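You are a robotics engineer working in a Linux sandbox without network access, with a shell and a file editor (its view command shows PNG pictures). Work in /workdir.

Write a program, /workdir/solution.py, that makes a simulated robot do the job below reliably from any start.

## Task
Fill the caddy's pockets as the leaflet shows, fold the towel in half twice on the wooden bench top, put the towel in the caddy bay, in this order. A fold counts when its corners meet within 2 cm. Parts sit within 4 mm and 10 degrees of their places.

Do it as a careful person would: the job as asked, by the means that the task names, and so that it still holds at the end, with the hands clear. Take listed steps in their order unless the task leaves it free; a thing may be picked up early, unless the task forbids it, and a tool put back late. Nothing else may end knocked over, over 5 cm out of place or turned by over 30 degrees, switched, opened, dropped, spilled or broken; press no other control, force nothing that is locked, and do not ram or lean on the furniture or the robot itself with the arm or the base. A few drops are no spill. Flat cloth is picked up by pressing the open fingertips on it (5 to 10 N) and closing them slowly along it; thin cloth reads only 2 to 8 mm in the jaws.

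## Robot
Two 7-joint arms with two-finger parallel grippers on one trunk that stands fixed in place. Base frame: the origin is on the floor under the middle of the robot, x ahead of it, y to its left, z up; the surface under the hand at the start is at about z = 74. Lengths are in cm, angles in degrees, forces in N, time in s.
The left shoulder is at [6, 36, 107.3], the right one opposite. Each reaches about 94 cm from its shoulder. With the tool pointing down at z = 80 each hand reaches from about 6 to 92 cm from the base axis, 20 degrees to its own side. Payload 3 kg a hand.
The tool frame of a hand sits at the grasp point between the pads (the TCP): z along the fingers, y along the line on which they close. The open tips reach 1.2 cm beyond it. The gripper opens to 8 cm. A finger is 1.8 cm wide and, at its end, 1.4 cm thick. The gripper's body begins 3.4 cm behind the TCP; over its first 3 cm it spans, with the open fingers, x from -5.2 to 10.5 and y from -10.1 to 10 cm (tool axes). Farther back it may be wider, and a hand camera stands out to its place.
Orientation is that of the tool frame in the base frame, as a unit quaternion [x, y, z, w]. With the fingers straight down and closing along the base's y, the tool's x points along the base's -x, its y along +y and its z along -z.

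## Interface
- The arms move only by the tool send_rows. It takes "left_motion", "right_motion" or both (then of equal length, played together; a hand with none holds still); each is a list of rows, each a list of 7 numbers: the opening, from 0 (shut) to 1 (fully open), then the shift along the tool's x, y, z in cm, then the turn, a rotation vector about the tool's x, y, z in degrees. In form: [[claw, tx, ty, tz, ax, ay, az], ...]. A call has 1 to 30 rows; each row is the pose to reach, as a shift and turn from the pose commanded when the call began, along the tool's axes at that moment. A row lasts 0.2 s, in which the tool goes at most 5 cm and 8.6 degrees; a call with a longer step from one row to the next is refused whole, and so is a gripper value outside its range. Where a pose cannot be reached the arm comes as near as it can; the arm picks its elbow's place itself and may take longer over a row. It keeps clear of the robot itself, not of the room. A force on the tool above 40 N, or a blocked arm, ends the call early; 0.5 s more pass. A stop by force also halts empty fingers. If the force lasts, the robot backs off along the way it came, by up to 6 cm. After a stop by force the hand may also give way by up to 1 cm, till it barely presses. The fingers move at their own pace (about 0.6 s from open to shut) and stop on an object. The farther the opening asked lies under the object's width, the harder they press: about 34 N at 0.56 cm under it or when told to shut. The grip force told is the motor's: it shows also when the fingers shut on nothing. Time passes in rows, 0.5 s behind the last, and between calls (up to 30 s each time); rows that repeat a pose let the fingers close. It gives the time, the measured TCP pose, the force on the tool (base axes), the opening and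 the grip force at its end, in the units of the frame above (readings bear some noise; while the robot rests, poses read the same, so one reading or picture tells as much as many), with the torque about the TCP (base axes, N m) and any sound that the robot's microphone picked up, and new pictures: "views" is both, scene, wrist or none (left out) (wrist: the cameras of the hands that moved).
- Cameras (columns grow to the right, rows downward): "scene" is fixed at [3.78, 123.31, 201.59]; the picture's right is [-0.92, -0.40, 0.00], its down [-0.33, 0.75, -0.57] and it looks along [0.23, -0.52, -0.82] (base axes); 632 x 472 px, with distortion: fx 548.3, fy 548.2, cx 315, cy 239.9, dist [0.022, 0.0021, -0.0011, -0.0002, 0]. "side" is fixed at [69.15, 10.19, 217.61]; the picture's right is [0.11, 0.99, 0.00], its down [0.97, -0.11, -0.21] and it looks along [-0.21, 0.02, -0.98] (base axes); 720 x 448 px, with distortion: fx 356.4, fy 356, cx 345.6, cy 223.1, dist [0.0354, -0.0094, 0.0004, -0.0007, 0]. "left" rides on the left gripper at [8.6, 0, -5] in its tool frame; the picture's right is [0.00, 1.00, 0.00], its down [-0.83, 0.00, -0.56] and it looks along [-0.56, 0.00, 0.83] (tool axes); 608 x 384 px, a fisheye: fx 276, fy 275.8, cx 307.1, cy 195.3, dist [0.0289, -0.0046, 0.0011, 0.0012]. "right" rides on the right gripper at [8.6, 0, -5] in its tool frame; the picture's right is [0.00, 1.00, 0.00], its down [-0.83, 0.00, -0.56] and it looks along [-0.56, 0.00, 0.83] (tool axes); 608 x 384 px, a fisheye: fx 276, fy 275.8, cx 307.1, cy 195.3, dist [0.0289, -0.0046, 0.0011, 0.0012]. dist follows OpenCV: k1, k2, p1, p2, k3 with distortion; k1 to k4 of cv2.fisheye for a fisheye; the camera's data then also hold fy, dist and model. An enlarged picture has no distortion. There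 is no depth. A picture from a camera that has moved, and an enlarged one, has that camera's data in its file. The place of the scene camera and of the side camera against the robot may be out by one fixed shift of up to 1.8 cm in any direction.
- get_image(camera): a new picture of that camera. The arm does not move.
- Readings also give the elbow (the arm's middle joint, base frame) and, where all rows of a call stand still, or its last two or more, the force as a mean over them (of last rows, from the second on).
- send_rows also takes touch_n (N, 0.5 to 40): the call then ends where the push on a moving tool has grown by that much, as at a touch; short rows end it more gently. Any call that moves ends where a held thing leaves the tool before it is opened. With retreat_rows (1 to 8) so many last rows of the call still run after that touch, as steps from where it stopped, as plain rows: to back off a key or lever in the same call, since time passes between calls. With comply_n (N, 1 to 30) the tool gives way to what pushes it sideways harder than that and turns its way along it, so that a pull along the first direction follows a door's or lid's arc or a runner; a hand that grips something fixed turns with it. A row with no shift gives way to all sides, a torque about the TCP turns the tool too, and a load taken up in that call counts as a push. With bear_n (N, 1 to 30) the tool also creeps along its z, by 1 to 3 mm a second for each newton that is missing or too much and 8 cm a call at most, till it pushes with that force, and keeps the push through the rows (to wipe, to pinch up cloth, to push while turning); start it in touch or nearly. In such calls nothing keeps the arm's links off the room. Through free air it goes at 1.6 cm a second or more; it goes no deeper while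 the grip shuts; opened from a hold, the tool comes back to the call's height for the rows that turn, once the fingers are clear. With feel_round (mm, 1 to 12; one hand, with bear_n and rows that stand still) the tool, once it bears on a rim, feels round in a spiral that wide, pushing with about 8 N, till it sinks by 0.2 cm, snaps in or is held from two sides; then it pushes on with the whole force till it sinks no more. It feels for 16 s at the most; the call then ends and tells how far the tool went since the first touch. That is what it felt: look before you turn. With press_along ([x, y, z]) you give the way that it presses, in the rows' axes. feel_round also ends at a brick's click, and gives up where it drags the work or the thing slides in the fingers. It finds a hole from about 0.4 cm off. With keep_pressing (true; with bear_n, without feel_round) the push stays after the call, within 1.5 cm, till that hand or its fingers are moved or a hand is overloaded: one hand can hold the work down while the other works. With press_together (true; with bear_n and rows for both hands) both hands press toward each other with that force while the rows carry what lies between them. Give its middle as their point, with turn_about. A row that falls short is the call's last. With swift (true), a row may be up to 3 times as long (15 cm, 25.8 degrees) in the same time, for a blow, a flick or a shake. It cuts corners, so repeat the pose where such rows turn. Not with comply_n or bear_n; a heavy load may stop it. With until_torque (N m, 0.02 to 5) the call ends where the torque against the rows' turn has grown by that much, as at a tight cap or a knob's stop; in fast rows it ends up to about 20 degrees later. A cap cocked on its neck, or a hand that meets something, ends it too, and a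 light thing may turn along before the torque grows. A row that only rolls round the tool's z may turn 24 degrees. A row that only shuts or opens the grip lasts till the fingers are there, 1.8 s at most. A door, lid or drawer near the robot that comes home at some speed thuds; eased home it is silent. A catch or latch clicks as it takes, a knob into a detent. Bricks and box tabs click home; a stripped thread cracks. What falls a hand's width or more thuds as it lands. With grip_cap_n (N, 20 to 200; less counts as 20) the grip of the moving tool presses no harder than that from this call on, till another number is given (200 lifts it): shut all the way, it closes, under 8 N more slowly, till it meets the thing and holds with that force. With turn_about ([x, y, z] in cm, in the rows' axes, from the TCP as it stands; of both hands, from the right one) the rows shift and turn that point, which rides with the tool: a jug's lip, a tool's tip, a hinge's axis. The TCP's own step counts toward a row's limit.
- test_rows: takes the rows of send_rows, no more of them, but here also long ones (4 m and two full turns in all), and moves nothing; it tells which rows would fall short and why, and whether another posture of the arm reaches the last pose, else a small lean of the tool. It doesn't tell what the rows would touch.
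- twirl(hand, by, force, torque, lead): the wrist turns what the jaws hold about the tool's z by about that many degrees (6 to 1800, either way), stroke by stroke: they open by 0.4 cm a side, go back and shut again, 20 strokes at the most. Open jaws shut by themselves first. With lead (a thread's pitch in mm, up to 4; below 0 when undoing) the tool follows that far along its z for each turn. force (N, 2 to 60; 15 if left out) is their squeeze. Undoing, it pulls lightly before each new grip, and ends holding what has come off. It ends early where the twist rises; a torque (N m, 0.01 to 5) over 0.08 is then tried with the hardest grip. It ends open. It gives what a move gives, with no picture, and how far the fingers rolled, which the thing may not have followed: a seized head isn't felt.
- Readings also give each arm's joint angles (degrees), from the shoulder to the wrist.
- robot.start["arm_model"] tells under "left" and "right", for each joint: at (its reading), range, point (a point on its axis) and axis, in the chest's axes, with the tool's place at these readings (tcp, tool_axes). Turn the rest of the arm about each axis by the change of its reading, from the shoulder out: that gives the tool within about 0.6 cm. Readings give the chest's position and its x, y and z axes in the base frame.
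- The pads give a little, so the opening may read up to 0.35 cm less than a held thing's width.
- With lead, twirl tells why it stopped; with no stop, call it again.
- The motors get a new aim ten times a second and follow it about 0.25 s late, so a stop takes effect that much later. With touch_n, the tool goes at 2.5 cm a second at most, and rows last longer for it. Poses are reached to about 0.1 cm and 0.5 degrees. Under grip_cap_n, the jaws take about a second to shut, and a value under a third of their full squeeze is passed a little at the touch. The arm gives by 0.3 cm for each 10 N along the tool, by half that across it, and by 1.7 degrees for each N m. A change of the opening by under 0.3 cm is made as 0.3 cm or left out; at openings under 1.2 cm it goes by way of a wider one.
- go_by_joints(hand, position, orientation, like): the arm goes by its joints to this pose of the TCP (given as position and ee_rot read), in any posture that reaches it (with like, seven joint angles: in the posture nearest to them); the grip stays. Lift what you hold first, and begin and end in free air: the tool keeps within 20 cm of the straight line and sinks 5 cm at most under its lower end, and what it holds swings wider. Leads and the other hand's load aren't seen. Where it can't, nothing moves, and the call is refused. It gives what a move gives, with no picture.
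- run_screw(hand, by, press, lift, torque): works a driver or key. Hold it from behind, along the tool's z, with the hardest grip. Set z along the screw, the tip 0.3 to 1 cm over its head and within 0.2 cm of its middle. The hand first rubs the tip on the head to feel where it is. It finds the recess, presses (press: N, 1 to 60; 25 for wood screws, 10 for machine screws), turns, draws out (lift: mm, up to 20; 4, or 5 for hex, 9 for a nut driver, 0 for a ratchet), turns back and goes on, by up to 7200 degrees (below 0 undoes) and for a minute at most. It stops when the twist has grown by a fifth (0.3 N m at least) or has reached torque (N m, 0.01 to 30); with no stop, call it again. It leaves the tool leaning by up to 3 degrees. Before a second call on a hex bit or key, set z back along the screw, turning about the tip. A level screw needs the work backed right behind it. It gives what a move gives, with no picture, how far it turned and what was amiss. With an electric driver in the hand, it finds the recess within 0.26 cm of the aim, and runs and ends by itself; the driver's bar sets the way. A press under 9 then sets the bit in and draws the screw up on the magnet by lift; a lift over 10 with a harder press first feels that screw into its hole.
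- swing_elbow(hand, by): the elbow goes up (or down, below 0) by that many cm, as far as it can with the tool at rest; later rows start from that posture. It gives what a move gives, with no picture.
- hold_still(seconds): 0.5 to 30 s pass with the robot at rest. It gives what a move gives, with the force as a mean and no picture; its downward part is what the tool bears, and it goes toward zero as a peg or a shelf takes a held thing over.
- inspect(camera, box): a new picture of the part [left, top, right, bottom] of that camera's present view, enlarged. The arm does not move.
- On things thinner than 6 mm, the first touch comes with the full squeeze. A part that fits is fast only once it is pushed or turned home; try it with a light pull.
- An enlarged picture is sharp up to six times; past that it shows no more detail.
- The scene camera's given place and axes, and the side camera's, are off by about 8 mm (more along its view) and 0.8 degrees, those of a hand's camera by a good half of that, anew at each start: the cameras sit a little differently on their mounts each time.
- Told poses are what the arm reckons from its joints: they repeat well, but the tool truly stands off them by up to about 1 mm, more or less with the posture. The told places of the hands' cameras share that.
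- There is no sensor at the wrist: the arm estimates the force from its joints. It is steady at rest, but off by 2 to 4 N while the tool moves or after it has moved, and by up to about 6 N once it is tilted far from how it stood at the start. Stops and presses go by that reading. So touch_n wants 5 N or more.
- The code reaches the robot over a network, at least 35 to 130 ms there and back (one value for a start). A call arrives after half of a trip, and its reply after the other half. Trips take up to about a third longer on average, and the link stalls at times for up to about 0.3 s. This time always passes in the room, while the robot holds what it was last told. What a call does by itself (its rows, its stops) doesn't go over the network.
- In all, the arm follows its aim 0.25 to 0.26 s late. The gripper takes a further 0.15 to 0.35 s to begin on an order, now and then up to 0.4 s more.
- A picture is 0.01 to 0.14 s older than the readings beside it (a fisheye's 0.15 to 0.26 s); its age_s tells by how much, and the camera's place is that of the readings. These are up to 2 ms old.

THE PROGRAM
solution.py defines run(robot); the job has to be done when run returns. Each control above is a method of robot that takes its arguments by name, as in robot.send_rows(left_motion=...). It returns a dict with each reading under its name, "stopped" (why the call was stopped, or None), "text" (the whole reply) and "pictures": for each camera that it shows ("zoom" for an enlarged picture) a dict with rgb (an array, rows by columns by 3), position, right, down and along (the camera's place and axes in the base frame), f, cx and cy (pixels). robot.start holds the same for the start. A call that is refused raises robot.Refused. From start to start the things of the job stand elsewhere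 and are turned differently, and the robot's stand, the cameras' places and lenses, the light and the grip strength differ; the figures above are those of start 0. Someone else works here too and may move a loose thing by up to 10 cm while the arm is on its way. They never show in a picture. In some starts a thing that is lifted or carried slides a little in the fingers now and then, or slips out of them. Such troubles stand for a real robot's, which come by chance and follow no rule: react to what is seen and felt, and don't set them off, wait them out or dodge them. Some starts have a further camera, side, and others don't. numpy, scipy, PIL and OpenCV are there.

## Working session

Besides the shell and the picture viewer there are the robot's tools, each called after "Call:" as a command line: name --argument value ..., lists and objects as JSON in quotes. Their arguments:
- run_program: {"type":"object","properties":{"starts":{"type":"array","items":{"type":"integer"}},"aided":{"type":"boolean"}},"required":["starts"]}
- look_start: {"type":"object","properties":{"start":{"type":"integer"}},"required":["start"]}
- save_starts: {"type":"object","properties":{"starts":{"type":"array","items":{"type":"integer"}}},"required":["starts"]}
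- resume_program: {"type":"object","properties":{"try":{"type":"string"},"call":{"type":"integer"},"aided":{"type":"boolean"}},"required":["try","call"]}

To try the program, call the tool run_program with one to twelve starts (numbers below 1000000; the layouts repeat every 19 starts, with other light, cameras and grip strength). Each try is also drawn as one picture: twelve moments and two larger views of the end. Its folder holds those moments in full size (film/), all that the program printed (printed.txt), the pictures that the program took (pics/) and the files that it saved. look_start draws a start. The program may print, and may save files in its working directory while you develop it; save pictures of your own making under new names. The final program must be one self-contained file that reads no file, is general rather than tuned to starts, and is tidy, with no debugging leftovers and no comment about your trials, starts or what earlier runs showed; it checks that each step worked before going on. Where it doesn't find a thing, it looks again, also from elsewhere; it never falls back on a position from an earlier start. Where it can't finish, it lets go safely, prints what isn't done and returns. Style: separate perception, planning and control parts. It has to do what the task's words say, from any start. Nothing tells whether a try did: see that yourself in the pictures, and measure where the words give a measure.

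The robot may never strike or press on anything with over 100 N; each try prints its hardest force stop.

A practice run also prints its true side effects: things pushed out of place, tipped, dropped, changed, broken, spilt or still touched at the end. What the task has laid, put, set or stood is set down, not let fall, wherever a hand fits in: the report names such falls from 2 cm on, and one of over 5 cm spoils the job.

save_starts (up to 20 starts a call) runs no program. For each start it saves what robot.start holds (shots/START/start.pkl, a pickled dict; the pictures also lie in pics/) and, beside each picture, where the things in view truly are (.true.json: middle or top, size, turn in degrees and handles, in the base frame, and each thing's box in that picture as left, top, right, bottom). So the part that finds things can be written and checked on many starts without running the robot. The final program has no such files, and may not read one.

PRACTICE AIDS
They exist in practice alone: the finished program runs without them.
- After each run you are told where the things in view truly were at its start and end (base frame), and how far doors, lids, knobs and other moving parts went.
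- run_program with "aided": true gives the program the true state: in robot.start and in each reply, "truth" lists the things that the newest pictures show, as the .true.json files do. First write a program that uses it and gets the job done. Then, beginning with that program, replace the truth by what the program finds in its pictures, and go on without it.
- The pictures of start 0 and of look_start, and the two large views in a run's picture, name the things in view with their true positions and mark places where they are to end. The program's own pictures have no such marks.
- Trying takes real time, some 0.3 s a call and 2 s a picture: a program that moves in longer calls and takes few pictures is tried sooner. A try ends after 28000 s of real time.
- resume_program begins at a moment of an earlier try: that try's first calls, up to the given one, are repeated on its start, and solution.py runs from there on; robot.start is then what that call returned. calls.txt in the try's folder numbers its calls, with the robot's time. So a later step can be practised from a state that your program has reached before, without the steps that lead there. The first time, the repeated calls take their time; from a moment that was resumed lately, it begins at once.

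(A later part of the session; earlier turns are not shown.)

View /workdir/v/m.png

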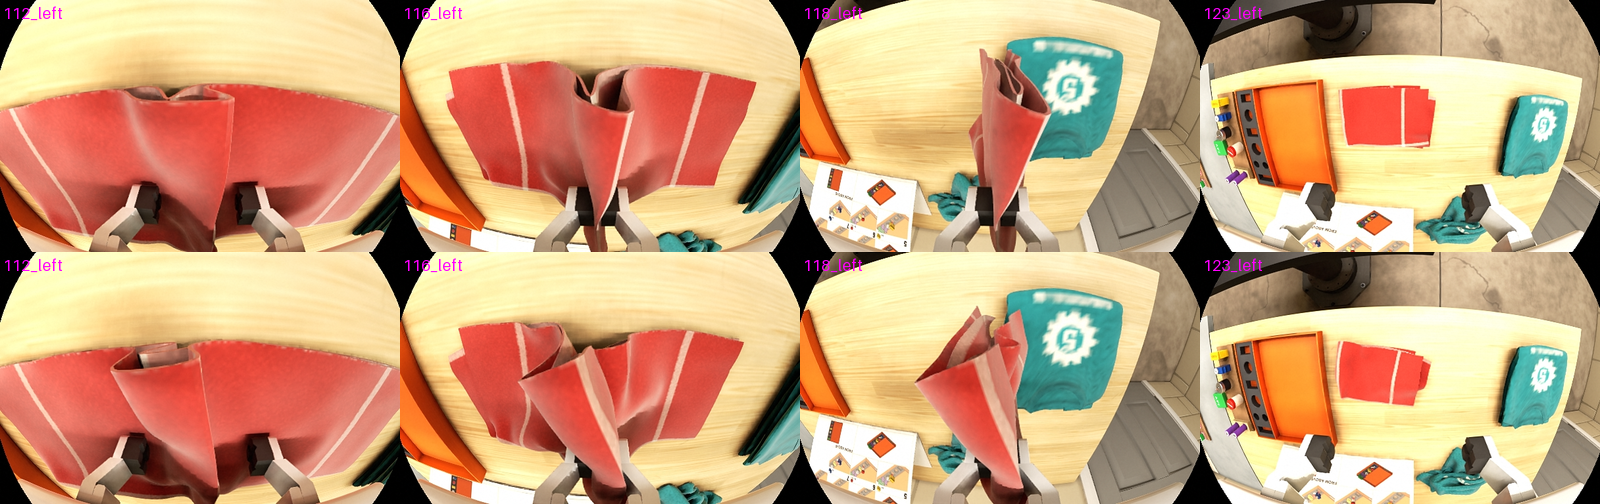

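```bash
cd /workdir; ls; wc -l src/*.py
```

```text
__pycache__
build.py
cam.py
dev.py
ed.py
ex.py
kin.py
lg.py
mont.py
pics
queue.txt
r_d1.py
r_run.py
r_t1.py
r_t2.py
r_t3.py
r_x.py
runs
shots
solution.py
src
start0
t1.py
t10.py
t11.py
t12.py
t13.py
t14.py
t15.py
t16.py
t17.py
t18.py
t19.py
t2.py
t20.py
t21.py
t22.py
t3.py
t4.py
t5.py
t6.py
t7.py
t8.py
t9.py
tab.py
tw.py
v
variant.txt
   118 src/a_head.py
   155 src/b_models.py
   285 src/c_view.py
   390 src/d_find.py
   127 src/d_towel.py
   316 src/e_plan.py
   122 src/e_towel.py
   116 src/f_control.py
   254 src/g_parts.py
   324 src/h_towel.py
     5 src/z_run.py
  2212 total
```

```bash
cd /workdir; cat src/a_head.py src/d_towel.py src/e_towel.py
```

```text
"""Kit a pit caddy: fill its pockets as the leaflet shows, fold the towel twice, lay it in the bay.

Lengths are in cm, angles in degrees, forces in N; poses are in the robot's base frame.
"""
import copy
import functools
import itertools
from dataclasses import dataclass, field, replace

import cv2
import numpy as np
from scipy import ndimage
from scipy.spatial import ConvexHull
from scipy.spatial.transform import Rotation
import pickle, time, os  # DEV
np.set_printoptions(precision=2, suppress=True, linewidth=200)  # DEV
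cv2.setNumThreads(1)  # DEV
T0 = time.time()  # DEV
def LOG(*a):  # DEV
    with open('log.txt', 'a') as f: print(f'[{time.time() - T0:.0f}]', *a, file=f)  # DEV


# ======================================================================================
# Geometry
# ======================================================================================

X, Y, Z = np.eye(3)


def vec(*values):
    return np.array(values, float)


def unit(v):
    v = np.asarray(v, float)
    return v / (np.linalg.norm(v, axis=-1, keepdims=True) + 1e-12)


def turn(axis, degrees):
    """Rotation matrix about an axis."""
    return Rotation.from_rotvec(unit(axis) * np.radians(degrees)).as_matrix()


def rotvec(matrix):
    """Rotation vector of a matrix, in degrees."""
    return Rotation.from_matrix(matrix).as_rotvec(degrees=True)


def heading(v):
    return float(np.degrees(np.arctan2(v[1], v[0])))


def angle_between(a, b):
    return float(np.degrees(np.arccos(np.clip(unit(a) @ unit(b), -1, 1))))


def wrap(degrees, period=360.0):
    return (degrees + period / 2) % period - period / 2


class Pose:
    """A rigid transform: rotation matrix R and position p."""

    def __init__(self, p=(0, 0, 0), R=np.eye(3)):
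        self.p, self.R = np.array(p, float), np.array(R, float)

    def __matmul__(self, other):
        return Pose(self.p + self.R @ other.p, self.R @ other.R)

    def __call__(self, points):
        return np.asarray(points, float) @ self.R.T + self.p

    def __repr__(self): return f'<{self.p} yaw {heading(self.R[:, 0]):.1f} z {self.R[:, 2]}>'  # DEV
    def inv(self):
        return Pose(-self.R.T @ self.p, self.R.T)

    def shifted(self, shift):
        return Pose(self.p + shift, self.R)

    def nudged(self, step):
        """Moved by a shift and a rotation vector (radians), both along its own axes."""
        return self @ Pose(step[:3], Rotation.from_rotvec(step[3:]).as_matrix())

    def towards(self, other, share):
        spin = Rotation.from_rotvec(share * rotvec(self.R.T @ other.R), degrees=True)
        return Pose(self.p + share * (other.p - self.p), self.R @ spin.as_matrix())

    def gap(self, other):
        """Distance and angle to another pose."""
        return np.linalg.norm(self.p - other.p), np.linalg.norm(rotvec(self.R.T @ other.R))
VERBOSE = False  # DEV
def TRUE(arms, part):  # DEV
    names = {'servo': 'spare servo', 'motor': 'spare motor', 'cell': 'purple cell'}  # DEV
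    c = part.pose((part.kind.corners.min(0) + part.kind.corners.max(0)) / 2)  # DEV
    T = [t for t in getattr(arms, 'truth', None) or [] if t['name'] == names.get(part.kind.name, part.kind.name)]  # DEV
    t = min(T, key=lambda t: np.linalg.norm(c - t['centre']), default=None)  # DEV
    return f"| err {c - t['centre']} T{part.tilt:.1f}/{t['tilt']} y{wrap(heading(part.pose.R[:, 0]) - t['yaw']):.1f}" if t else ''  # DEV
SHOWN = []  # DEV
def TOWEL(arms):  # DEV
    t = [t for t in getattr(arms, 'truth', None) or [] if t['name'] == 'towel']  # DEV
    return np.array(t[0]['own_corners']) if t else None  # DEV
def SHOW(arms, view=None, o=None):  # DEV
    if view is None: view = arms.look('left')  # DEV
    C = TOWEL(arms); k = 1.0  # DEV
    im = np.clip(sample(view.rgb, view.project(BENCH_GRID)), 0, 255).astype(np.uint8)  # DEV
    px = lambda p: (int(round((p[1] + 20) / CELL_CM)), int(round((p[0] - 24) / CELL_CM)))  # DEV
    for p in o.points if o else []: im[min(px(p)[1], 299), min(px(p)[0], 599)] = (0, 255, 255)  # DEV
    for c in o.corners if o else []: cv2.putText(im, f'{c.doubt:.1f}', px(c.tip + 2 * c.outward), 0, .35, (0, 0, 0), 1)  # DEV
    for i, c in enumerate(C if C is not None else []): cv2.putText(im, str(i + 1), px(c + (1, -.8, 0)), 0, .4, (0, 200, 0) if c[2] < 76 else (0, 0, 255), 1)  # DEV
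    y0 = int((getattr(arms, 'wall', 23) + 10) / CELL_CM); im = im[:250, y0:y0 + 320].copy(); n = len(SHOWN); SHOWN.append(n)  # DEV
    cv2.putText(im, str(n), (3, 14), 0, .5, (255, 0, 255), 2); cv2.imwrite(f'o{n:02d}.png', im[..., ::-1])  # DEV
    LOG(f'#{n}', arms.reply['time_s'], None if C is None else C.tolist(), f'area {o.area:.0f} {o.corners}' if o else '')  # DEV
def MARK(arms, tag, *more):  # DEV
    if tag[0].islower(): arms.look('left')  # DEV
    C = TOWEL(arms)  # DEV
    if C is None: return LOG('@', tag, 'unseen')  # DEV
    d = lambda i, j: round(float(np.linalg.norm(C[i] - C[j])), 1)  # DEV
    LOG('@', tag, f'pairs {d(0, 1)} {d(2, 3)} max {max(d(i, j) for i in range(4) for j in range(i))}', C.tolist(), *more)  # DEV


# ======================================================================================
# Perception: the towel
# ======================================================================================

CELL_CM = 0.2
BENCH_GRID = np.stack(np.meshgrid(np.arange(24, 84, CELL_CM), np.arange(-20, 100, CELL_CM), [TABLE + 0.15],
                                  indexing='ij'), -1)[:, :, 0]


def round_brush(radius):
    return cv2.getStructuringElement(cv2.MORPH_ELLIPSE, (2 * int(radius / CELL_CM) + 1,) * 2)


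def in_sight(view, solids, height):
    """The cells of BENCH_GRID that a view shows, with some solids (each given by its corners) in the way."""
    eye, hidden = view.pose.p, np.zeros(BENCH_GRID.shape[:2], np.uint8)
    for corners in solids:
        spots = eye + (corners - eye) * (BENCH_GRID[0, 0, 2] + height - eye[2]) / np.minimum(corners[:, 2:] - eye[2], -1)
        cells = np.int32(((spots - BENCH_GRID[0, 0])[:, 1::-1] / CELL_CM).round())
        cv2.fillConvexPoly(hidden, cv2.convexHull(cells), 1)
    return (sample(view.clear, view.project(BENCH_GRID + height * Z)) > 0.5) & (cv2.dilate(hidden, round_brush(0.2)) == 0)


def towel_mask(view, seen, height):
    """The cells of BENCH_GRID in which a view shows the towel: red cloth, and the pale stripes that adjoin it."""
    r, g, b = np.moveaxis(sample(view.rgb, view.project(BENCH_GRID + height * Z)) + 6, -1, 0)
    red = np.uint8(seen & (r - g > 0.2 * r + 8) & (g - b < 0.21 * (r - g)) & (b - g < 0.4 * (r - g)))
    red = cv2.morphologyEx(red, cv2.MORPH_OPEN, round_brush(0.4))
    pale = seen & (r * b > 0.96 * g * g) & (r > 1.06 * g) & (g - b < 0.14 * r) & (r > 70)
    cloth = cv2.morphologyEx(red | pale & cv2.dilate(red, round_brush(1.0)), cv2.MORPH_OPEN, round_brush(0.2))
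    return cv2.morphologyEx(cloth, cv2.MORPH_CLOSE, round_brush(0.8)) > 0


def find_towel(views, caddy, height=0.0):
    """The towel's outline. From two sides, its raised parts count where they stand."""
    walls = [caddy(solid.corners) for solid in CADDY_BODY[1:]]
    seen = np.array([in_sight(view, walls, height) for view in views])
    masks = np.array([towel_mask(view, cells, height) for view, cells in zip(views, seen)])
    return Outline(ndimage.binary_fill_holes(largest_patch(masks.any(0) & (masks | ~seen).all(0))), seen.any(0))


@dataclass(eq=False)
class Corner:
    """A convex corner of the towel's outline."""
    tip: np.ndarray
    sides: np.ndarray       # the directions in which the outline leaves the tip: clockwise, anticlockwise
    straight: np.ndarray    # how far the outline runs straight along each of them

    @property
    def angle(self):
        return angle_between(*self.sides)

    @property
    def outward(self):
        return -unit(self.sides.sum(0))

    @property
    def doubt(self):
        """Near 0 for what looks like a true corner of the cloth, lying flat."""
        return max(self.angle - 92, (88 - self.angle) / 3, 0) / 15 + np.maximum(7 - self.straight, 0).sum() / 6

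    def __repr__(self): return f'({self.tip[0]:.1f},{self.tip[1]:.1f} a{self.angle:.0f} s{self.straight[0]:.0f}/{self.straight[1]:.0f})'  # DEV


class Outline:
    """The towel's outline on the bench: points at even spacing, anticlockwise."""

    def __init__(self, mask, seen):
        self.mask, self.area = mask, mask.sum() * CELL_CM ** 2
        self.points, self.corners = np.zeros((0, 3)), []
        if self.area < 10:
            return
        ring = max(cv2.findContours(np.uint8(mask), cv2.RETR_EXTERNAL, cv2.CHAIN_APPROX_NONE)[0], key=len)[:, 0]
        ring = ndimage.gaussian_filter1d(BENCH_GRID[ring[:, 1], ring[:, 0]], 1.0, axis=0, mode='wrap')
        ring = ring if np.cross(ring, np.roll(ring, -1, 0))[:, 2].sum() > 0 else ring[::-1]
        along = np.r_[0, np.cumsum(np.linalg.norm(np.roll(ring, -1, 0) - ring, axis=1))]
        self.points = np.stack([np.interp(np.arange(0, along[-1], CELL_CM), along[:-1], axis, period=along[-1])
                                for axis in ring.T], -1)
        span = int(3.0 / CELL_CM)
        back, ahead = (unit(np.roll(self.points, shift, 0) - self.points) for shift in (span, -span))
        bend = np.degrees(np.arctan2(np.cross(ahead, back)[:, 2], -(ahead * back).sum(1)))
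        peaks = (bend > 40) & (bend == ndimage.maximum_filter1d(bend, 2 * span, mode='wrap'))
        cells = (self.points - BENCH_GRID[0, 0])[:, 1::-1] / CELL_CM
        peaks &= sample(cv2.erode(np.float32(seen), round_brush(0.6), borderValue=0), cells) > 0.5
        self.corners = [self._corner(index) for index in np.flatnonzero(peaks)]

    def _corner(self, index):
        ring = np.roll(self.points, -index, 0)
        runs = [ring[:len(ring) // 2:-1], ring[:len(ring) // 2]]
        lines = [fit_line(run[int(0.8 / CELL_CM):int(5.0 / CELL_CM)]) for run in runs]
        (start, way), (other_start, other_way) = lines
        tip = start + way * np.cross(other_start - start, other_way)[2] / (np.cross(way, other_way)[2] + 1e-9)
        tip = tip if np.linalg.norm(tip - ring[0]) < 0.9 else ring[0]
        return Corner(tip, np.array([way, other_way]), np.array([straight_length(run) for run in runs]))

    def nearest(self, point, within):
        """The corner nearest to a point, or None."""
        near = [corner for corner in self.corners if np.linalg.norm((corner.tip - point)[:2]) < within]
        return min(near, key=lambda corner: np.linalg.norm(corner.tip - point), default=None)

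    def extent(self, way):
        """How far the outline reaches back and forth along a direction."""
        return np.percentile(self.points @ way, (4, 96))


def is_edge(first, second, length):
    """Do two corners, in anticlockwise order, bound a flat and straight edge of this length?"""
    chord = second.tip - first.tip
    return (abs(np.linalg.norm(chord) - length) < 1.5 and max(first.doubt, second.doubt) < 0.8
            and max(angle_between(first.sides[1], chord), angle_between(second.sides[0], -chord)) < 12)


def fit_line(points):
    """A point on the line that fits some points best, and its direction from the first toward the last."""
    way = np.linalg.svd(points - points.mean(0), full_matrices=False)[2][0]
    return points.mean(0), way * np.sign(way @ (points[-1] - points[0]))


def straight_length(run):
    """How far a run of points keeps close to its chord."""
    for end in range(10, len(run), 3):
        chord = run[end] - run[3]
        if abs(np.cross(run[3:end] - run[3], unit(chord))[:, 2]).max() > 0.35 + 0.02 * np.linalg.norm(chord):
            return np.linalg.norm(run[end - 3] - run[0])
    return np.linalg.norm(run[-1] - run[0])


# ======================================================================================
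# Planning: pinches and paths for the towel
# ======================================================================================

TOWEL_LONG, TOWEL_SHORT = 39.2, 27.3
HOLD_YAW = {'left': -90.0, 'right': 90.0}       # jaws closing along x, cameras on the outer sides
PINCH_LEVEL = TABLE + TIP + 0.25                # TCP height at which the tips touch a sheet of cloth
NEAR_EDGE = 35.5                                # x at which the towel's near edge is to lie
INSET = 1.2                                     # corners are held this far from the side edges


def cloth_pose(hand, point, yaw=None, pitch=0.0):
    """A downward tool at a point, leaning outward as far as the arm needs to get there."""
    yaw, offset = HOLD_YAW[hand] if yaw is None else yaw, vec(*point) - SHOULDERS[hand]
    lack = np.hypot(*offset[:2]) - 78.0 + ((point[2] - 88.0) / 11) ** 2
    gain = 0.3 * max(np.cos(np.radians(yaw - heading(offset))), 0.3)
    return Pose(point, tool_turn(yaw, min(pitch, -min(lack / gain, 40)) if lack > 0 else pitch))


def at_height(point, height):
    return vec(*point[:2], TABLE + height)


@dataclass(eq=False)
class Pinch:
    """One finger pins the cloth, the other sweeps its edge in from outside and presses it against the first."""
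    hand: str
    edge: np.ndarray        # where the sweep meets the edge
    way: np.ndarray         # from the pinning finger toward the sweeping one
    yaw: float
    depth: float = 4.8
    margin: float = 1.0
    step: float = 0.15      # the pinning finger stands this much higher than the other
    travel: float = 1.0     # the sweeping finger's share of the closing

    @property
    def opening(self):
        return self.depth + self.margin

    def pose(self, closed=0.0, lift=0.0):
        """The tool's pose when the jaws have closed by this share."""
        point = self.edge + self.way * ((0.5 + closed * (0.5 - self.travel)) * self.opening - self.depth)
        level = cloth_pose(self.hand, (*self.edge[:2], PINCH_LEVEL), self.yaw)
        roll = turn(np.cross(Z, self.way), np.degrees(self.step / (self.opening + 1)))
        return Pose((*point[:2], PINCH_LEVEL + lift), roll @ level.R)

    def fits(self, relief):
        return (angle_between(self.pose().R[:, 2], -Z) < 22 and self.edge[0] > BENCH_EDGE + 1.5
                and relief.clearance(self.pose(lift=0.3)(hand_points(self.opening))) > 0.2)


def ridge_pinch(hand, point, way, yaw, opening):
    """Both fingers stand on the cloth and close evenly, raising a ridge through a point."""
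    return Pinch(hand, point, way, yaw_along(way, yaw), depth=opening / 2, margin=opening / 2, step=0.0, travel=0.5)


def yaw_along(way, near):
    """The yaw, nearest to a given one, at which the jaws close along a direction."""
    return near + wrap(heading(way) - 90 - near, 180)


def pinch_at(hand, corner, yaw, step):
    """The pinch of a corner by jaws that are turned to a yaw."""
    way = turn(Z, yaw) @ Y
    way = way * np.sign(way @ corner.outward)
    inside = corner.tip - INSET * np.sqrt(2) * corner.outward
    return Pinch(hand, inside + way * (way @ (corner.tip - inside)), way, yaw, step=step)


def plan_pinch(hand, corner, relief, step=0.2):
    """The best pinch of a corner that keeps clear of all else, or None."""
    def cost(pinch):
        return (angle_between(pinch.way, corner.outward) / 45 + angle_between(pinch.pose().R[:, 2], -Z) / 10
                + abs(pinch.yaw - HOLD_YAW[hand]) / 120)

    pinches = [pinch_at(hand, corner, yaw, step) for yaw in middle_yaw(hand, corner.tip) + np.arange(-135, 136, 10)]
    return next((pinch for pinch in sorted(pinches, key=cost)
                 if angle_between(pinch.way, corner.outward) < 50 and pinch.fits(relief)), None)


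@dataclass(eq=False)
class Edge:
    """A straight edge on the towel's near side, by its two ends."""
    left: np.ndarray
    right: np.ndarray

    @property
    def along(self):
        return unit(self.left - self.right)

    @property
    def inward(self):
        return np.cross(self.along, Z)

    def hold_point(self, hand):
        return self.left - INSET * self.along if hand == 'left' else self.right + INSET * self.along

    def pinch(self, hand):
        return Pinch(hand, self.hold_point(hand), -self.inward, yaw_along(self.inward, HOLD_YAW[hand]))


def near_edge(outline):
    """The towel's long edge, if it lies flat and faces the robot; else None."""
    for left, right in itertools.permutations(outline.corners, 2):
        if is_edge(left, right, TOWEL_LONG) and angle_between(left.tip - right.tip, Y) < 30:
            return Edge(left.tip, right.tip)
    return None


def partner_cost(corner, held):
    """How unlikely it is that a corner shares a long edge with the one that is held at a point."""
    distance = np.linalg.norm(corner.tip - held) + 3.5
    return min(abs(distance - TOWEL_LONG) / 3, 1.8 + abs(distance - 47) / 6)


def landing(target, inward, half, short, height):
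    """The last points of a fold: from over the crease down to where the held edge falls onto a target."""
    crease, radius = at_height(target + half * inward, height), half - short
    return [crease + share * radius * (np.sin(angle) * Z - np.cos(angle) * inward)
            for angle, share in ((np.radians(48), 0.88), (np.radians(20), 0.96), (0.0, 1.0))]
```

```bash
cd /workdir; cat src/h_towel.py
```

```text
# ======================================================================================
# The job, second step: the towel is spread out, folded and laid in the bay
# ======================================================================================

class Cloth:
    """The hands' ways of handling cloth."""

    def __init__(self, arms):
        self.arms, self.sweeper = arms, {}

    def holds(self, hand):
        return self.arms.openings[hand] == 0 and 0.06 < self.arms.width(hand) < 2.0

    def way(self, hand):
        """The level direction from the pinning finger to the sweeping one."""
        return unit(self.arms.pose(hand).R[:, 1] * (1, 1, 0)) * self.sweeper[hand]

    def raised(self, hand, height):
        pose = self.arms.pose(hand)
        return pose.shifted(Z * max(TABLE + height - pose.p[2], 0))

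    def hover(self, pinch):
        """Bring open jaws over their place, by way of a safe height."""
        return self.arms.follow({pinch.hand: [Step(self.raised(pinch.hand, 14)), Step(pinch.pose(lift=14), pinch.opening)]})

    def sweep(self, *pinches, press=7, rows=7):
        """Press the finger tips down and close them along the cloth. Tells whether each hand has got it."""
        arms = self.arms
        self.sweeper.update({p.hand: np.sign(p.pose().R[:, 1] @ p.way) for p in pinches})
        if (arms.follow({p.hand: [Step(p.pose(lift=7), p.opening), Step(p.pose(lift=1.4))] for p in pinches}, speed=3)
                and arms.follow({p.hand: [Step(p.pose())] for p in pinches}, speed=0.6)):
            arms.follow({p.hand: [Step(rows=3), Step(p.pose(closed=1), 0.0, rows=rows), Step()] for p in pinches}, bear_n=press)
        if arms.reply['stopped']:
            arms.follow({p.hand: [Step(opening=0.0), Step(rows=2)] for p in pinches})
        LOG('sweep', *[f'{p.hand} {p.edge[:2]} yaw {p.yaw:.0f} -> {arms.pose(p.hand).p} w{arms.width(p.hand)}' for p in pinches])  # DEV
        return all(self.holds(p.hand) for p in pinches)

    def release(self, *hands, opening=5.5):
        """Let the sweeping fingers go back, so that the cloth springs flat again; then lift the hands off."""
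        ends = {hand: self.arms.pose(hand).shifted(self.way(hand) * opening / 2) for hand in hands}
        self.arms.follow({hand: [Step(end, opening, rows=4), Step(rows=2), Step(end.shifted(8 * Z))]
                          for hand, end in ends.items()}, speed=2.5)

    def smooth(self, *edges):
        """Stroke the cloth flat toward some edges, each given as a pinch, by pressing shut fingers on it and parting them."""
        def pose(edge, inside, lift=0.0):
            return replace(edge, depth=inside, step=0.0).pose(closed=1, lift=lift)

        if (self.arms.follow({e.hand: [Step(pose(e, 7.2, 6), 0.3), Step(pose(e, 7.2, 1.8))] for e in edges}, speed=3)
                and self.arms.follow({e.hand: [Step(pose(e, 7.2, 0.2))] for e in edges}, speed=0.6)):
            self.arms.follow({e.hand: [Step(rows=2), Step(pose(e, 6.6, 0.2), OPEN, rows=8), Step()] for e in edges}, bear_n=4)
        self.arms.follow({e.hand: [Step(self.raised(e.hand, 10))] for e in edges}, speed=3)

    def lead(self, *poses, **options):
        """Lead both hands through pairs of poses. Tells whether they got there and still hold the cloth."""
        done = self.arms.follow({hand: [Step(pair[hand]) for pair in poses] for hand in HANDS}, **options)
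        return done and all(self.holds(hand) for hand in HANDS)


def abreast(x, y, height, span):
    """Poses of the hands side by side, the right one at y. Close together, they lean away from each other."""
    pitch = -np.clip(2 * (34 - span), 0, 25)
    return {hand: cloth_pose(hand, (x, y + span * (hand == 'left'), TABLE + height), pitch=pitch) for hand in HANDS}


class Folding:
    """Spreads the towel out on the bench, folds it twice and lays it in the caddy's bay."""

    def __init__(self, arms, scene):
        self.arms, self.scene, self.cloth = arms, scene, Cloth(arms)
        self.relief = self.wall = self.right_end = None
        self.missed = []

    # ---- looking

    def prepare(self):
        """Calibrate the left camera on the caddy, and map what stands around the towel."""
        arms, scene, views = self.arms, self.scene, []
        arms.go('right', self.cloth.raised('right', 22), PARKING['right'])
        for spot, yaw, slant, distance in (((0, 38, 0), 0, 20, 42), ((0, 6, 0), 20, 20, 38), ((0, 2, 2), -70, 35, 32),
                                           ((2, 2, 2), -170, 12, 32), ((0, 45, 0), -110, 20, 40)):
            arms.go('left', viewpoint('left', scene.caddy(spot), yaw, slant, distance), opening=OPEN)
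            views.append(arms.look('left'))
            if len(views) == 1:
                balance_colours(views[0])
        scene.move_caddy(calibrate(views[:4], scene.caddy, scene.parts, inertia=60))
        scene.leaflet = find_leaflet(views, scene.caddy) or scene.leaflet
        map_benches(views, scene)
        towel = ndimage.binary_dilation(sum(find_towel([view], scene.caddy).mask for view in views[::4]), iterations=12)
        scene.clutter &= sample(np.float32(towel), (GROUND - BENCH_GRID[0, 0])[..., 1::-1] / CELL_CM) < 0.5
        self.relief = Relief(scene, clutter_height=4.2)
        self.wall = scene.caddy(np.array([(-15.3, 14.2, 0), (15.3, 14.2, 0)]))[:, 1].max()
        beyond = GROUND[scene.clutter & (abs(GROUND[..., 0] - 43) < 8) & (GROUND[..., 1] > self.wall + 30)]
        self.right_end = np.clip(beyond[:, 1].min(initial=np.inf) - TOWEL_LONG - 0.8, self.wall + 3.2, self.wall + 4.5)
        LOG('shirts', beyond[:, 1].min(initial=np.inf) - self.wall)  # DEV
        LOG('prepared', scene.caddy, arms.mounts['left'].error, 'leaflet', scene.leaflet, 'wall', self.wall)  # DEV

    def see(self, hand, height=0.0):
        view = self.arms.look(hand)
        outline = find_towel([view], self.scene.caddy, height)
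        SHOW(self.arms, view, outline)  # DEV
        return outline

    def survey(self, y=24, yaws=(0, -90), height=0.0):
        """The towel's outline, seen from above a spot so far to the left of the caddy."""
        views = []
        for yaw in yaws:
            self.arms.go('left', self.cloth.raised('left', 18),
                         viewpoint('left', vec(47, self.wall + y, TABLE), yaw, 18, 42), opening=OPEN)
            views.append(self.arms.look('left'))
        outline = find_towel(views, self.scene.caddy, height)
        SHOW(self.arms, views[0], outline)  # DEV
        return outline

    # ---- spreading out

    def misses(self, point):
        return sum(np.linalg.norm(point - spot) < 4 for spot in self.missed)

    def doubt(self, corner):
        """How unpromising a corner is to pinch, with the misses so far."""
        return corner.doubt + 0.8 * self.misses(corner.tip)

    def take(self, hand, corners):
        """Pinch the first of some corners that the hand can get at."""
        for corner in corners:
            step = 0.6 if self.misses(corner.tip) % 2 else 0.2
            pinch = plan_pinch(hand, corner, self.relief, step)
            if pinch and self.cloth.hover(pinch):
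                closer = self.see(hand).nearest(corner.tip, 2.5)
                if (self.cloth.sweep(closer and plan_pinch(hand, closer, self.relief, step) or pinch)
                        and self.arms.go(hand, self.cloth.raised(hand, 7), speed=2) and self.cloth.holds(hand)):
                    return True
                self.missed.append(corner.tip)
                self.cloth.release(hand)
                return False
        return False

    def hand_over(self):
        """Trail the towel from the left hand, so that the right one can take the corner that hangs lowest."""
        arms, cloth = self.arms, self.cloth
        spot, way = vec(39, self.wall + 6, TABLE), turn(Z, 78) @ X

        def along(distance, height):
            return cloth_pose('left', at_height(spot + distance * way, height), -70)

        distance = 25
        if not (arms.go('left', cloth.raised('left', 14), along(12, 44), along(-15, 49), speed=3.5)
                and arms.follow({'left': [Step(rows=3), Step(along(5, 29)), Step(along(distance, 10))],
                                 'right': [Step(), Step(), Step(cloth_pose('right', (38, self.wall - 5, 98), 90, -10), OPEN)]},
                                speed=2.5)):
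            return False
        self.missed = []
        while distance < 47 and cloth.holds('left'):
            outline = self.see('right')
            tips = [corner for corner in outline.corners if corner.doubt < 1.0 and plan_pinch('right', corner, self.relief)
                    and np.linalg.norm((corner.tip - arms.pose('left').p)[:2]) > 27]
            if tips:
                return self.take('right', sorted(tips, key=self.doubt))
            rear = outline.points[:, 1].min(initial=np.inf) - self.wall
            if rear > 16:
                break
            distance += 3.5
            arms.go('left', along(distance, 10), speed=1.5)
        return False

    def stretch(self):
        """Lift the towel between both hands and draw it taut. Returns the distance between them, or None."""
        arms, cloth, y = self.arms, self.cloth, self.wall + 2
        span = np.clip(np.linalg.norm(arms.pose('left').p - arms.pose('right').p) - 3, 22, 44)
        if not cloth.lead({hand: cloth.raised(hand, 12) for hand in HANDS}, abreast(39, y, 34, span), speed=4):
            return None
        slack = arms.force('right')
        tr = []  # DEV
        while span < 48 and (arms.force('right') - slack)[1] < 2.0:
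            span += 1.3
            if not (arms.go('left', abreast(39, y, 34, span)['left']) and all(cloth.holds(hand) for hand in HANDS)):
                return None
            tr.append((round(float(span), 1), round(float((arms.force('right') - slack)[1]), 1)))  # DEV
        LOG('stretched', tr[-4:], len(tr), slack, arms.width('left'), arms.width('right'))  # DEV
        return span - 1.0

    def lay(self, span, height):
        """Lay the hanging towel down, its lowest edge along the bench's near edge, till the hands are at a height."""
        hang = min(TOWEL_LONG * TOWEL_SHORT / (span + 2 * INSET), TOWEL_LONG) - 4.5
        y = self.right_end + (TOWEL_LONG - span) / 2
        end = {hand: pose.shifted(Z * max(self.relief.lift_needed(pose(hand_points(0))), 0))
               for hand, pose in abreast(NEAR_EDGE + hang + 3.5 - height, y, height, span).items()}
        return (self.cloth.lead(abreast(37, y, hang + 6, span), abreast(NEAR_EDGE - 5, y, hang + 7, span), speed=3.5)
                and self.cloth.lead(abreast(NEAR_EDGE - 5, y, hang + 6, span), abreast(NEAR_EDGE - 4, y, hang, span), end, speed=2))

    def lowest_edge(self):
        """The edge that lies on the bench after a lay, if it is a flat long one."""
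        ends = [min([corner for corner in self.see(hand).corners if corner.doubt < 0.8 and corner.tip[0] < NEAR_EDGE + 6
                     and abs(corner.tip[1] - self.arms.pose(hand).p[1]) < 6], key=lambda c: c.doubt, default=None)
                for hand in HANDS]
        return Edge(ends[0].tip, ends[1].tip) if all(ends) and is_edge(*ends, TOWEL_LONG) else None

    def try_partners(self):
        """With the right hand keeping its hold, let the left one take other corners till a long edge lies flat."""
        for _ in range(4):
            span = self.stretch()
            if span is None or not self.lay(span, 6):
                return
            self.cloth.release('left')
            outline, held = self.survey(28, yaws=(-90,)), self.arms.pose('right').p
            if near_edge(outline):
                return
            corners = [corner for corner in outline.corners if np.linalg.norm((corner.tip - held)[:2]) > 26]
            LOG('choice', [(corner, round(float(corner.doubt + partner_cost(corner, held)), 1), round(float(np.linalg.norm(corner.tip - held)), 1)) for corner in corners])  # DEV
            if not self.take('left', sorted(corners, key=lambda corner: corner.doubt + partner_cost(corner, held))):
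                return

    def let_go(self):
        """Lay down whatever the hands hold, and take the right one out of the way."""
        arms, cloth = self.arms, self.cloth
        shut = [hand for hand in HANDS if arms.openings[hand] == 0]
        holder = next((hand for hand in shut if cloth.holds(hand)), None)
        if holder and arms.pose(holder).p[2] > TABLE + 20:
            other = 'right' if holder == 'left' else 'left'
            arms.set_jaws(other, OPEN)
            arms.go(other, cloth.raised(other, 26), self.aside(other))
            arms.go(holder, cloth_pose(holder, (44, self.wall + 9, TABLE + 38)), speed=3)
            arms.go(holder, cloth_pose(holder, (50, self.wall + 36, 80) if holder == 'left' else (39, self.wall + 6, 82)), speed=2.5)
            shut = [holder]
        elif holder == 'left' and arms.pose('left').p[1] > self.wall + 44:
            arms.go('left', cloth_pose('left', (52, self.wall + 38, 82)), speed=2.5)
        if shut:
            cloth.release(*shut)
        arms.go('right', cloth.raised('right', 16), self.aside('right'))

    def aside(self, hand):
        return cloth_pose(hand, (38, self.wall + (50 if hand == 'left' else -46), TABLE + 28))

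    def spread(self):
        """Bring the towel to lie with a long edge flat along the bench's near edge, and return that edge."""
        for _ in range(10):
            outline = self.survey()
            edge = near_edge(outline)
            if edge and all(edge.pinch(hand).fits(self.relief) and self.misses(edge.hold_point(hand)) < 2 for hand in HANDS):
                return edge
            LOG('no edge', edge)  # DEV
            if self.take('left', sorted(outline.corners, key=self.doubt)) and self.hand_over():
                self.try_partners()
            self.let_go()
        raise Stuck('the towel could not be spread out')

    # ---- folding

    def fold_lengthwise(self, edge):
        """Lift the towel by its near edge, lay its lower half down and bring the held edge onto the lowest one."""
        cloth, span = self.cloth, np.linalg.norm(edge.left - edge.right) - 2 * INSET
        if not all(cloth.hover(edge.pinch(hand)) for hand in HANDS):
            return None
        ends = [self.see(hand).nearest(end, 2.0) for hand, end in zip(HANDS, (edge.left, edge.right))]
        if not all(ends):
            return None
        edge = Edge(ends[0].tip, ends[1].tip)
        if not cloth.sweep(*[edge.pinch(hand) for hand in HANDS]):
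            self.missed.append(edge.left)
            return None
        if not (cloth.lead({hand: cloth.raised(hand, 10) for hand in HANDS}, speed=3) and self.lay(span, 12)):
            return None
        edge = self.lowest_edge()
        if edge is None:
            return None
        paths = {hand: [cloth_pose(hand, point, edge.pinch(hand).yaw)
                        for point in landing(edge.hold_point(hand), edge.inward, TOWEL_SHORT / 2, 4.8, 2.4)] for hand in HANDS}
        if not cloth.lead(*[dict(zip(HANDS, pair)) for pair in zip(*paths.values())], speed=1.5):
            return None
        MARK(self.arms, 'held 1', edge.left, edge.right)  # DEV
        cloth.release(*HANDS)
        MARK(self.arms, 'released 1')  # DEV
        cloth.smooth(*[edge.pinch(hand) for hand in HANDS])
        return edge

    def fold_across(self, edge):
        """Lay the right end of the strip onto the left one."""
        arms, cloth, half = self.arms, self.cloth, TOWEL_LONG / 2
        outline = self.survey(yaws=(0,))
        MARK(self.arms, 'FOLD1', edge.left, edge.right)  # DEV
        ends = [outline.nearest(end, 3.0) for end in (edge.left, edge.right)]
        edge = Edge(ends[0].tip, ends[1].tip) if all(ends) else edge
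        along, inset = edge.along, 6.0 * edge.inward
        pinch = Pinch('left', edge.right + inset, -along, yaw_along(along, 0), margin=0.8, step=0.3)
        if not (pinch.fits(self.relief) and cloth.hover(pinch) and cloth.sweep(pinch)):
            LOG('no pinch', pinch.fits(self.relief), pinch)  # DEV
            return None
        crease, radius = at_height(pinch.edge + half * along, 1.4), half - 5.2
        arms.go('left', *[cloth_pose('left', crease + radius * (np.sin(angle) * Z - np.cos(angle) * along), pinch.yaw)
                          for angle in np.radians((25, 55, 90))], speed=2)
        target = self.see('left').nearest(edge.left, 3.0)
        target = target.tip if target else edge.left
        arms.go('left', *[cloth_pose('left', point, pinch.yaw) for point in landing(target + inset, -along, half, 4.6, 3.0)],
                speed=1.5)
        MARK(self.arms, 'held 2', target)  # DEV
        cloth.sweeper['left'] *= -1
        cloth.release('left')
        MARK(self.arms, 'released 2')  # DEV
        cloth.smooth(Pinch('left', target + inset - along, along, pinch.yaw))
        return Edge(target, target - half * along)

    def stow(self, edge):
        """Draw the packet by its last crease over the caddy's wall and round into the bay."""
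        arms, cloth, caddy = self.arms, self.cloth, self.scene.caddy
        outline = self.survey(32, height=0.6)
        MARK(self.arms, 'FOLD2', edge.left)  # DEV
        spine = outline.extent(edge.along)[0] * edge.along + outline.extent(edge.inward).mean() * edge.inward
        pinch = Pinch('left', spine, -edge.along, yaw_along(edge.along, 0), margin=1.6, step=0.5)
        if not (cloth.hover(pinch) and cloth.sweep(pinch)):
            return False
        start = arms.pose('left')
        path = [Pose(at_height(start.p - 2 * edge.along, 3.0), start.R)]
        path += [Pose(caddy(point), tool_turn(yaw, pitch)) for point, yaw, pitch in (
            ((-7.5, 19, 5.0), 0, 0), ((-7.0, 11, 5.0), 3, 0), ((-5.0, 5, 4.2), 15, 5), ((0, 2.5, 3.6), 45, 12), ((8.5, 3, 3.3), 72, 12))]
        for pose in path:  # DEV
            arms.go('left', pose, speed=1.5); MARK(arms, 'carry', pose.p)  # DEV
        arms.go('left', path[-1], speed=1.5)
        cloth.release('left', opening=3.0)
        self.survey(-9, yaws=(0,), height=1.0)
        MARK(self.arms, 'STOWED')  # DEV
        return True
```

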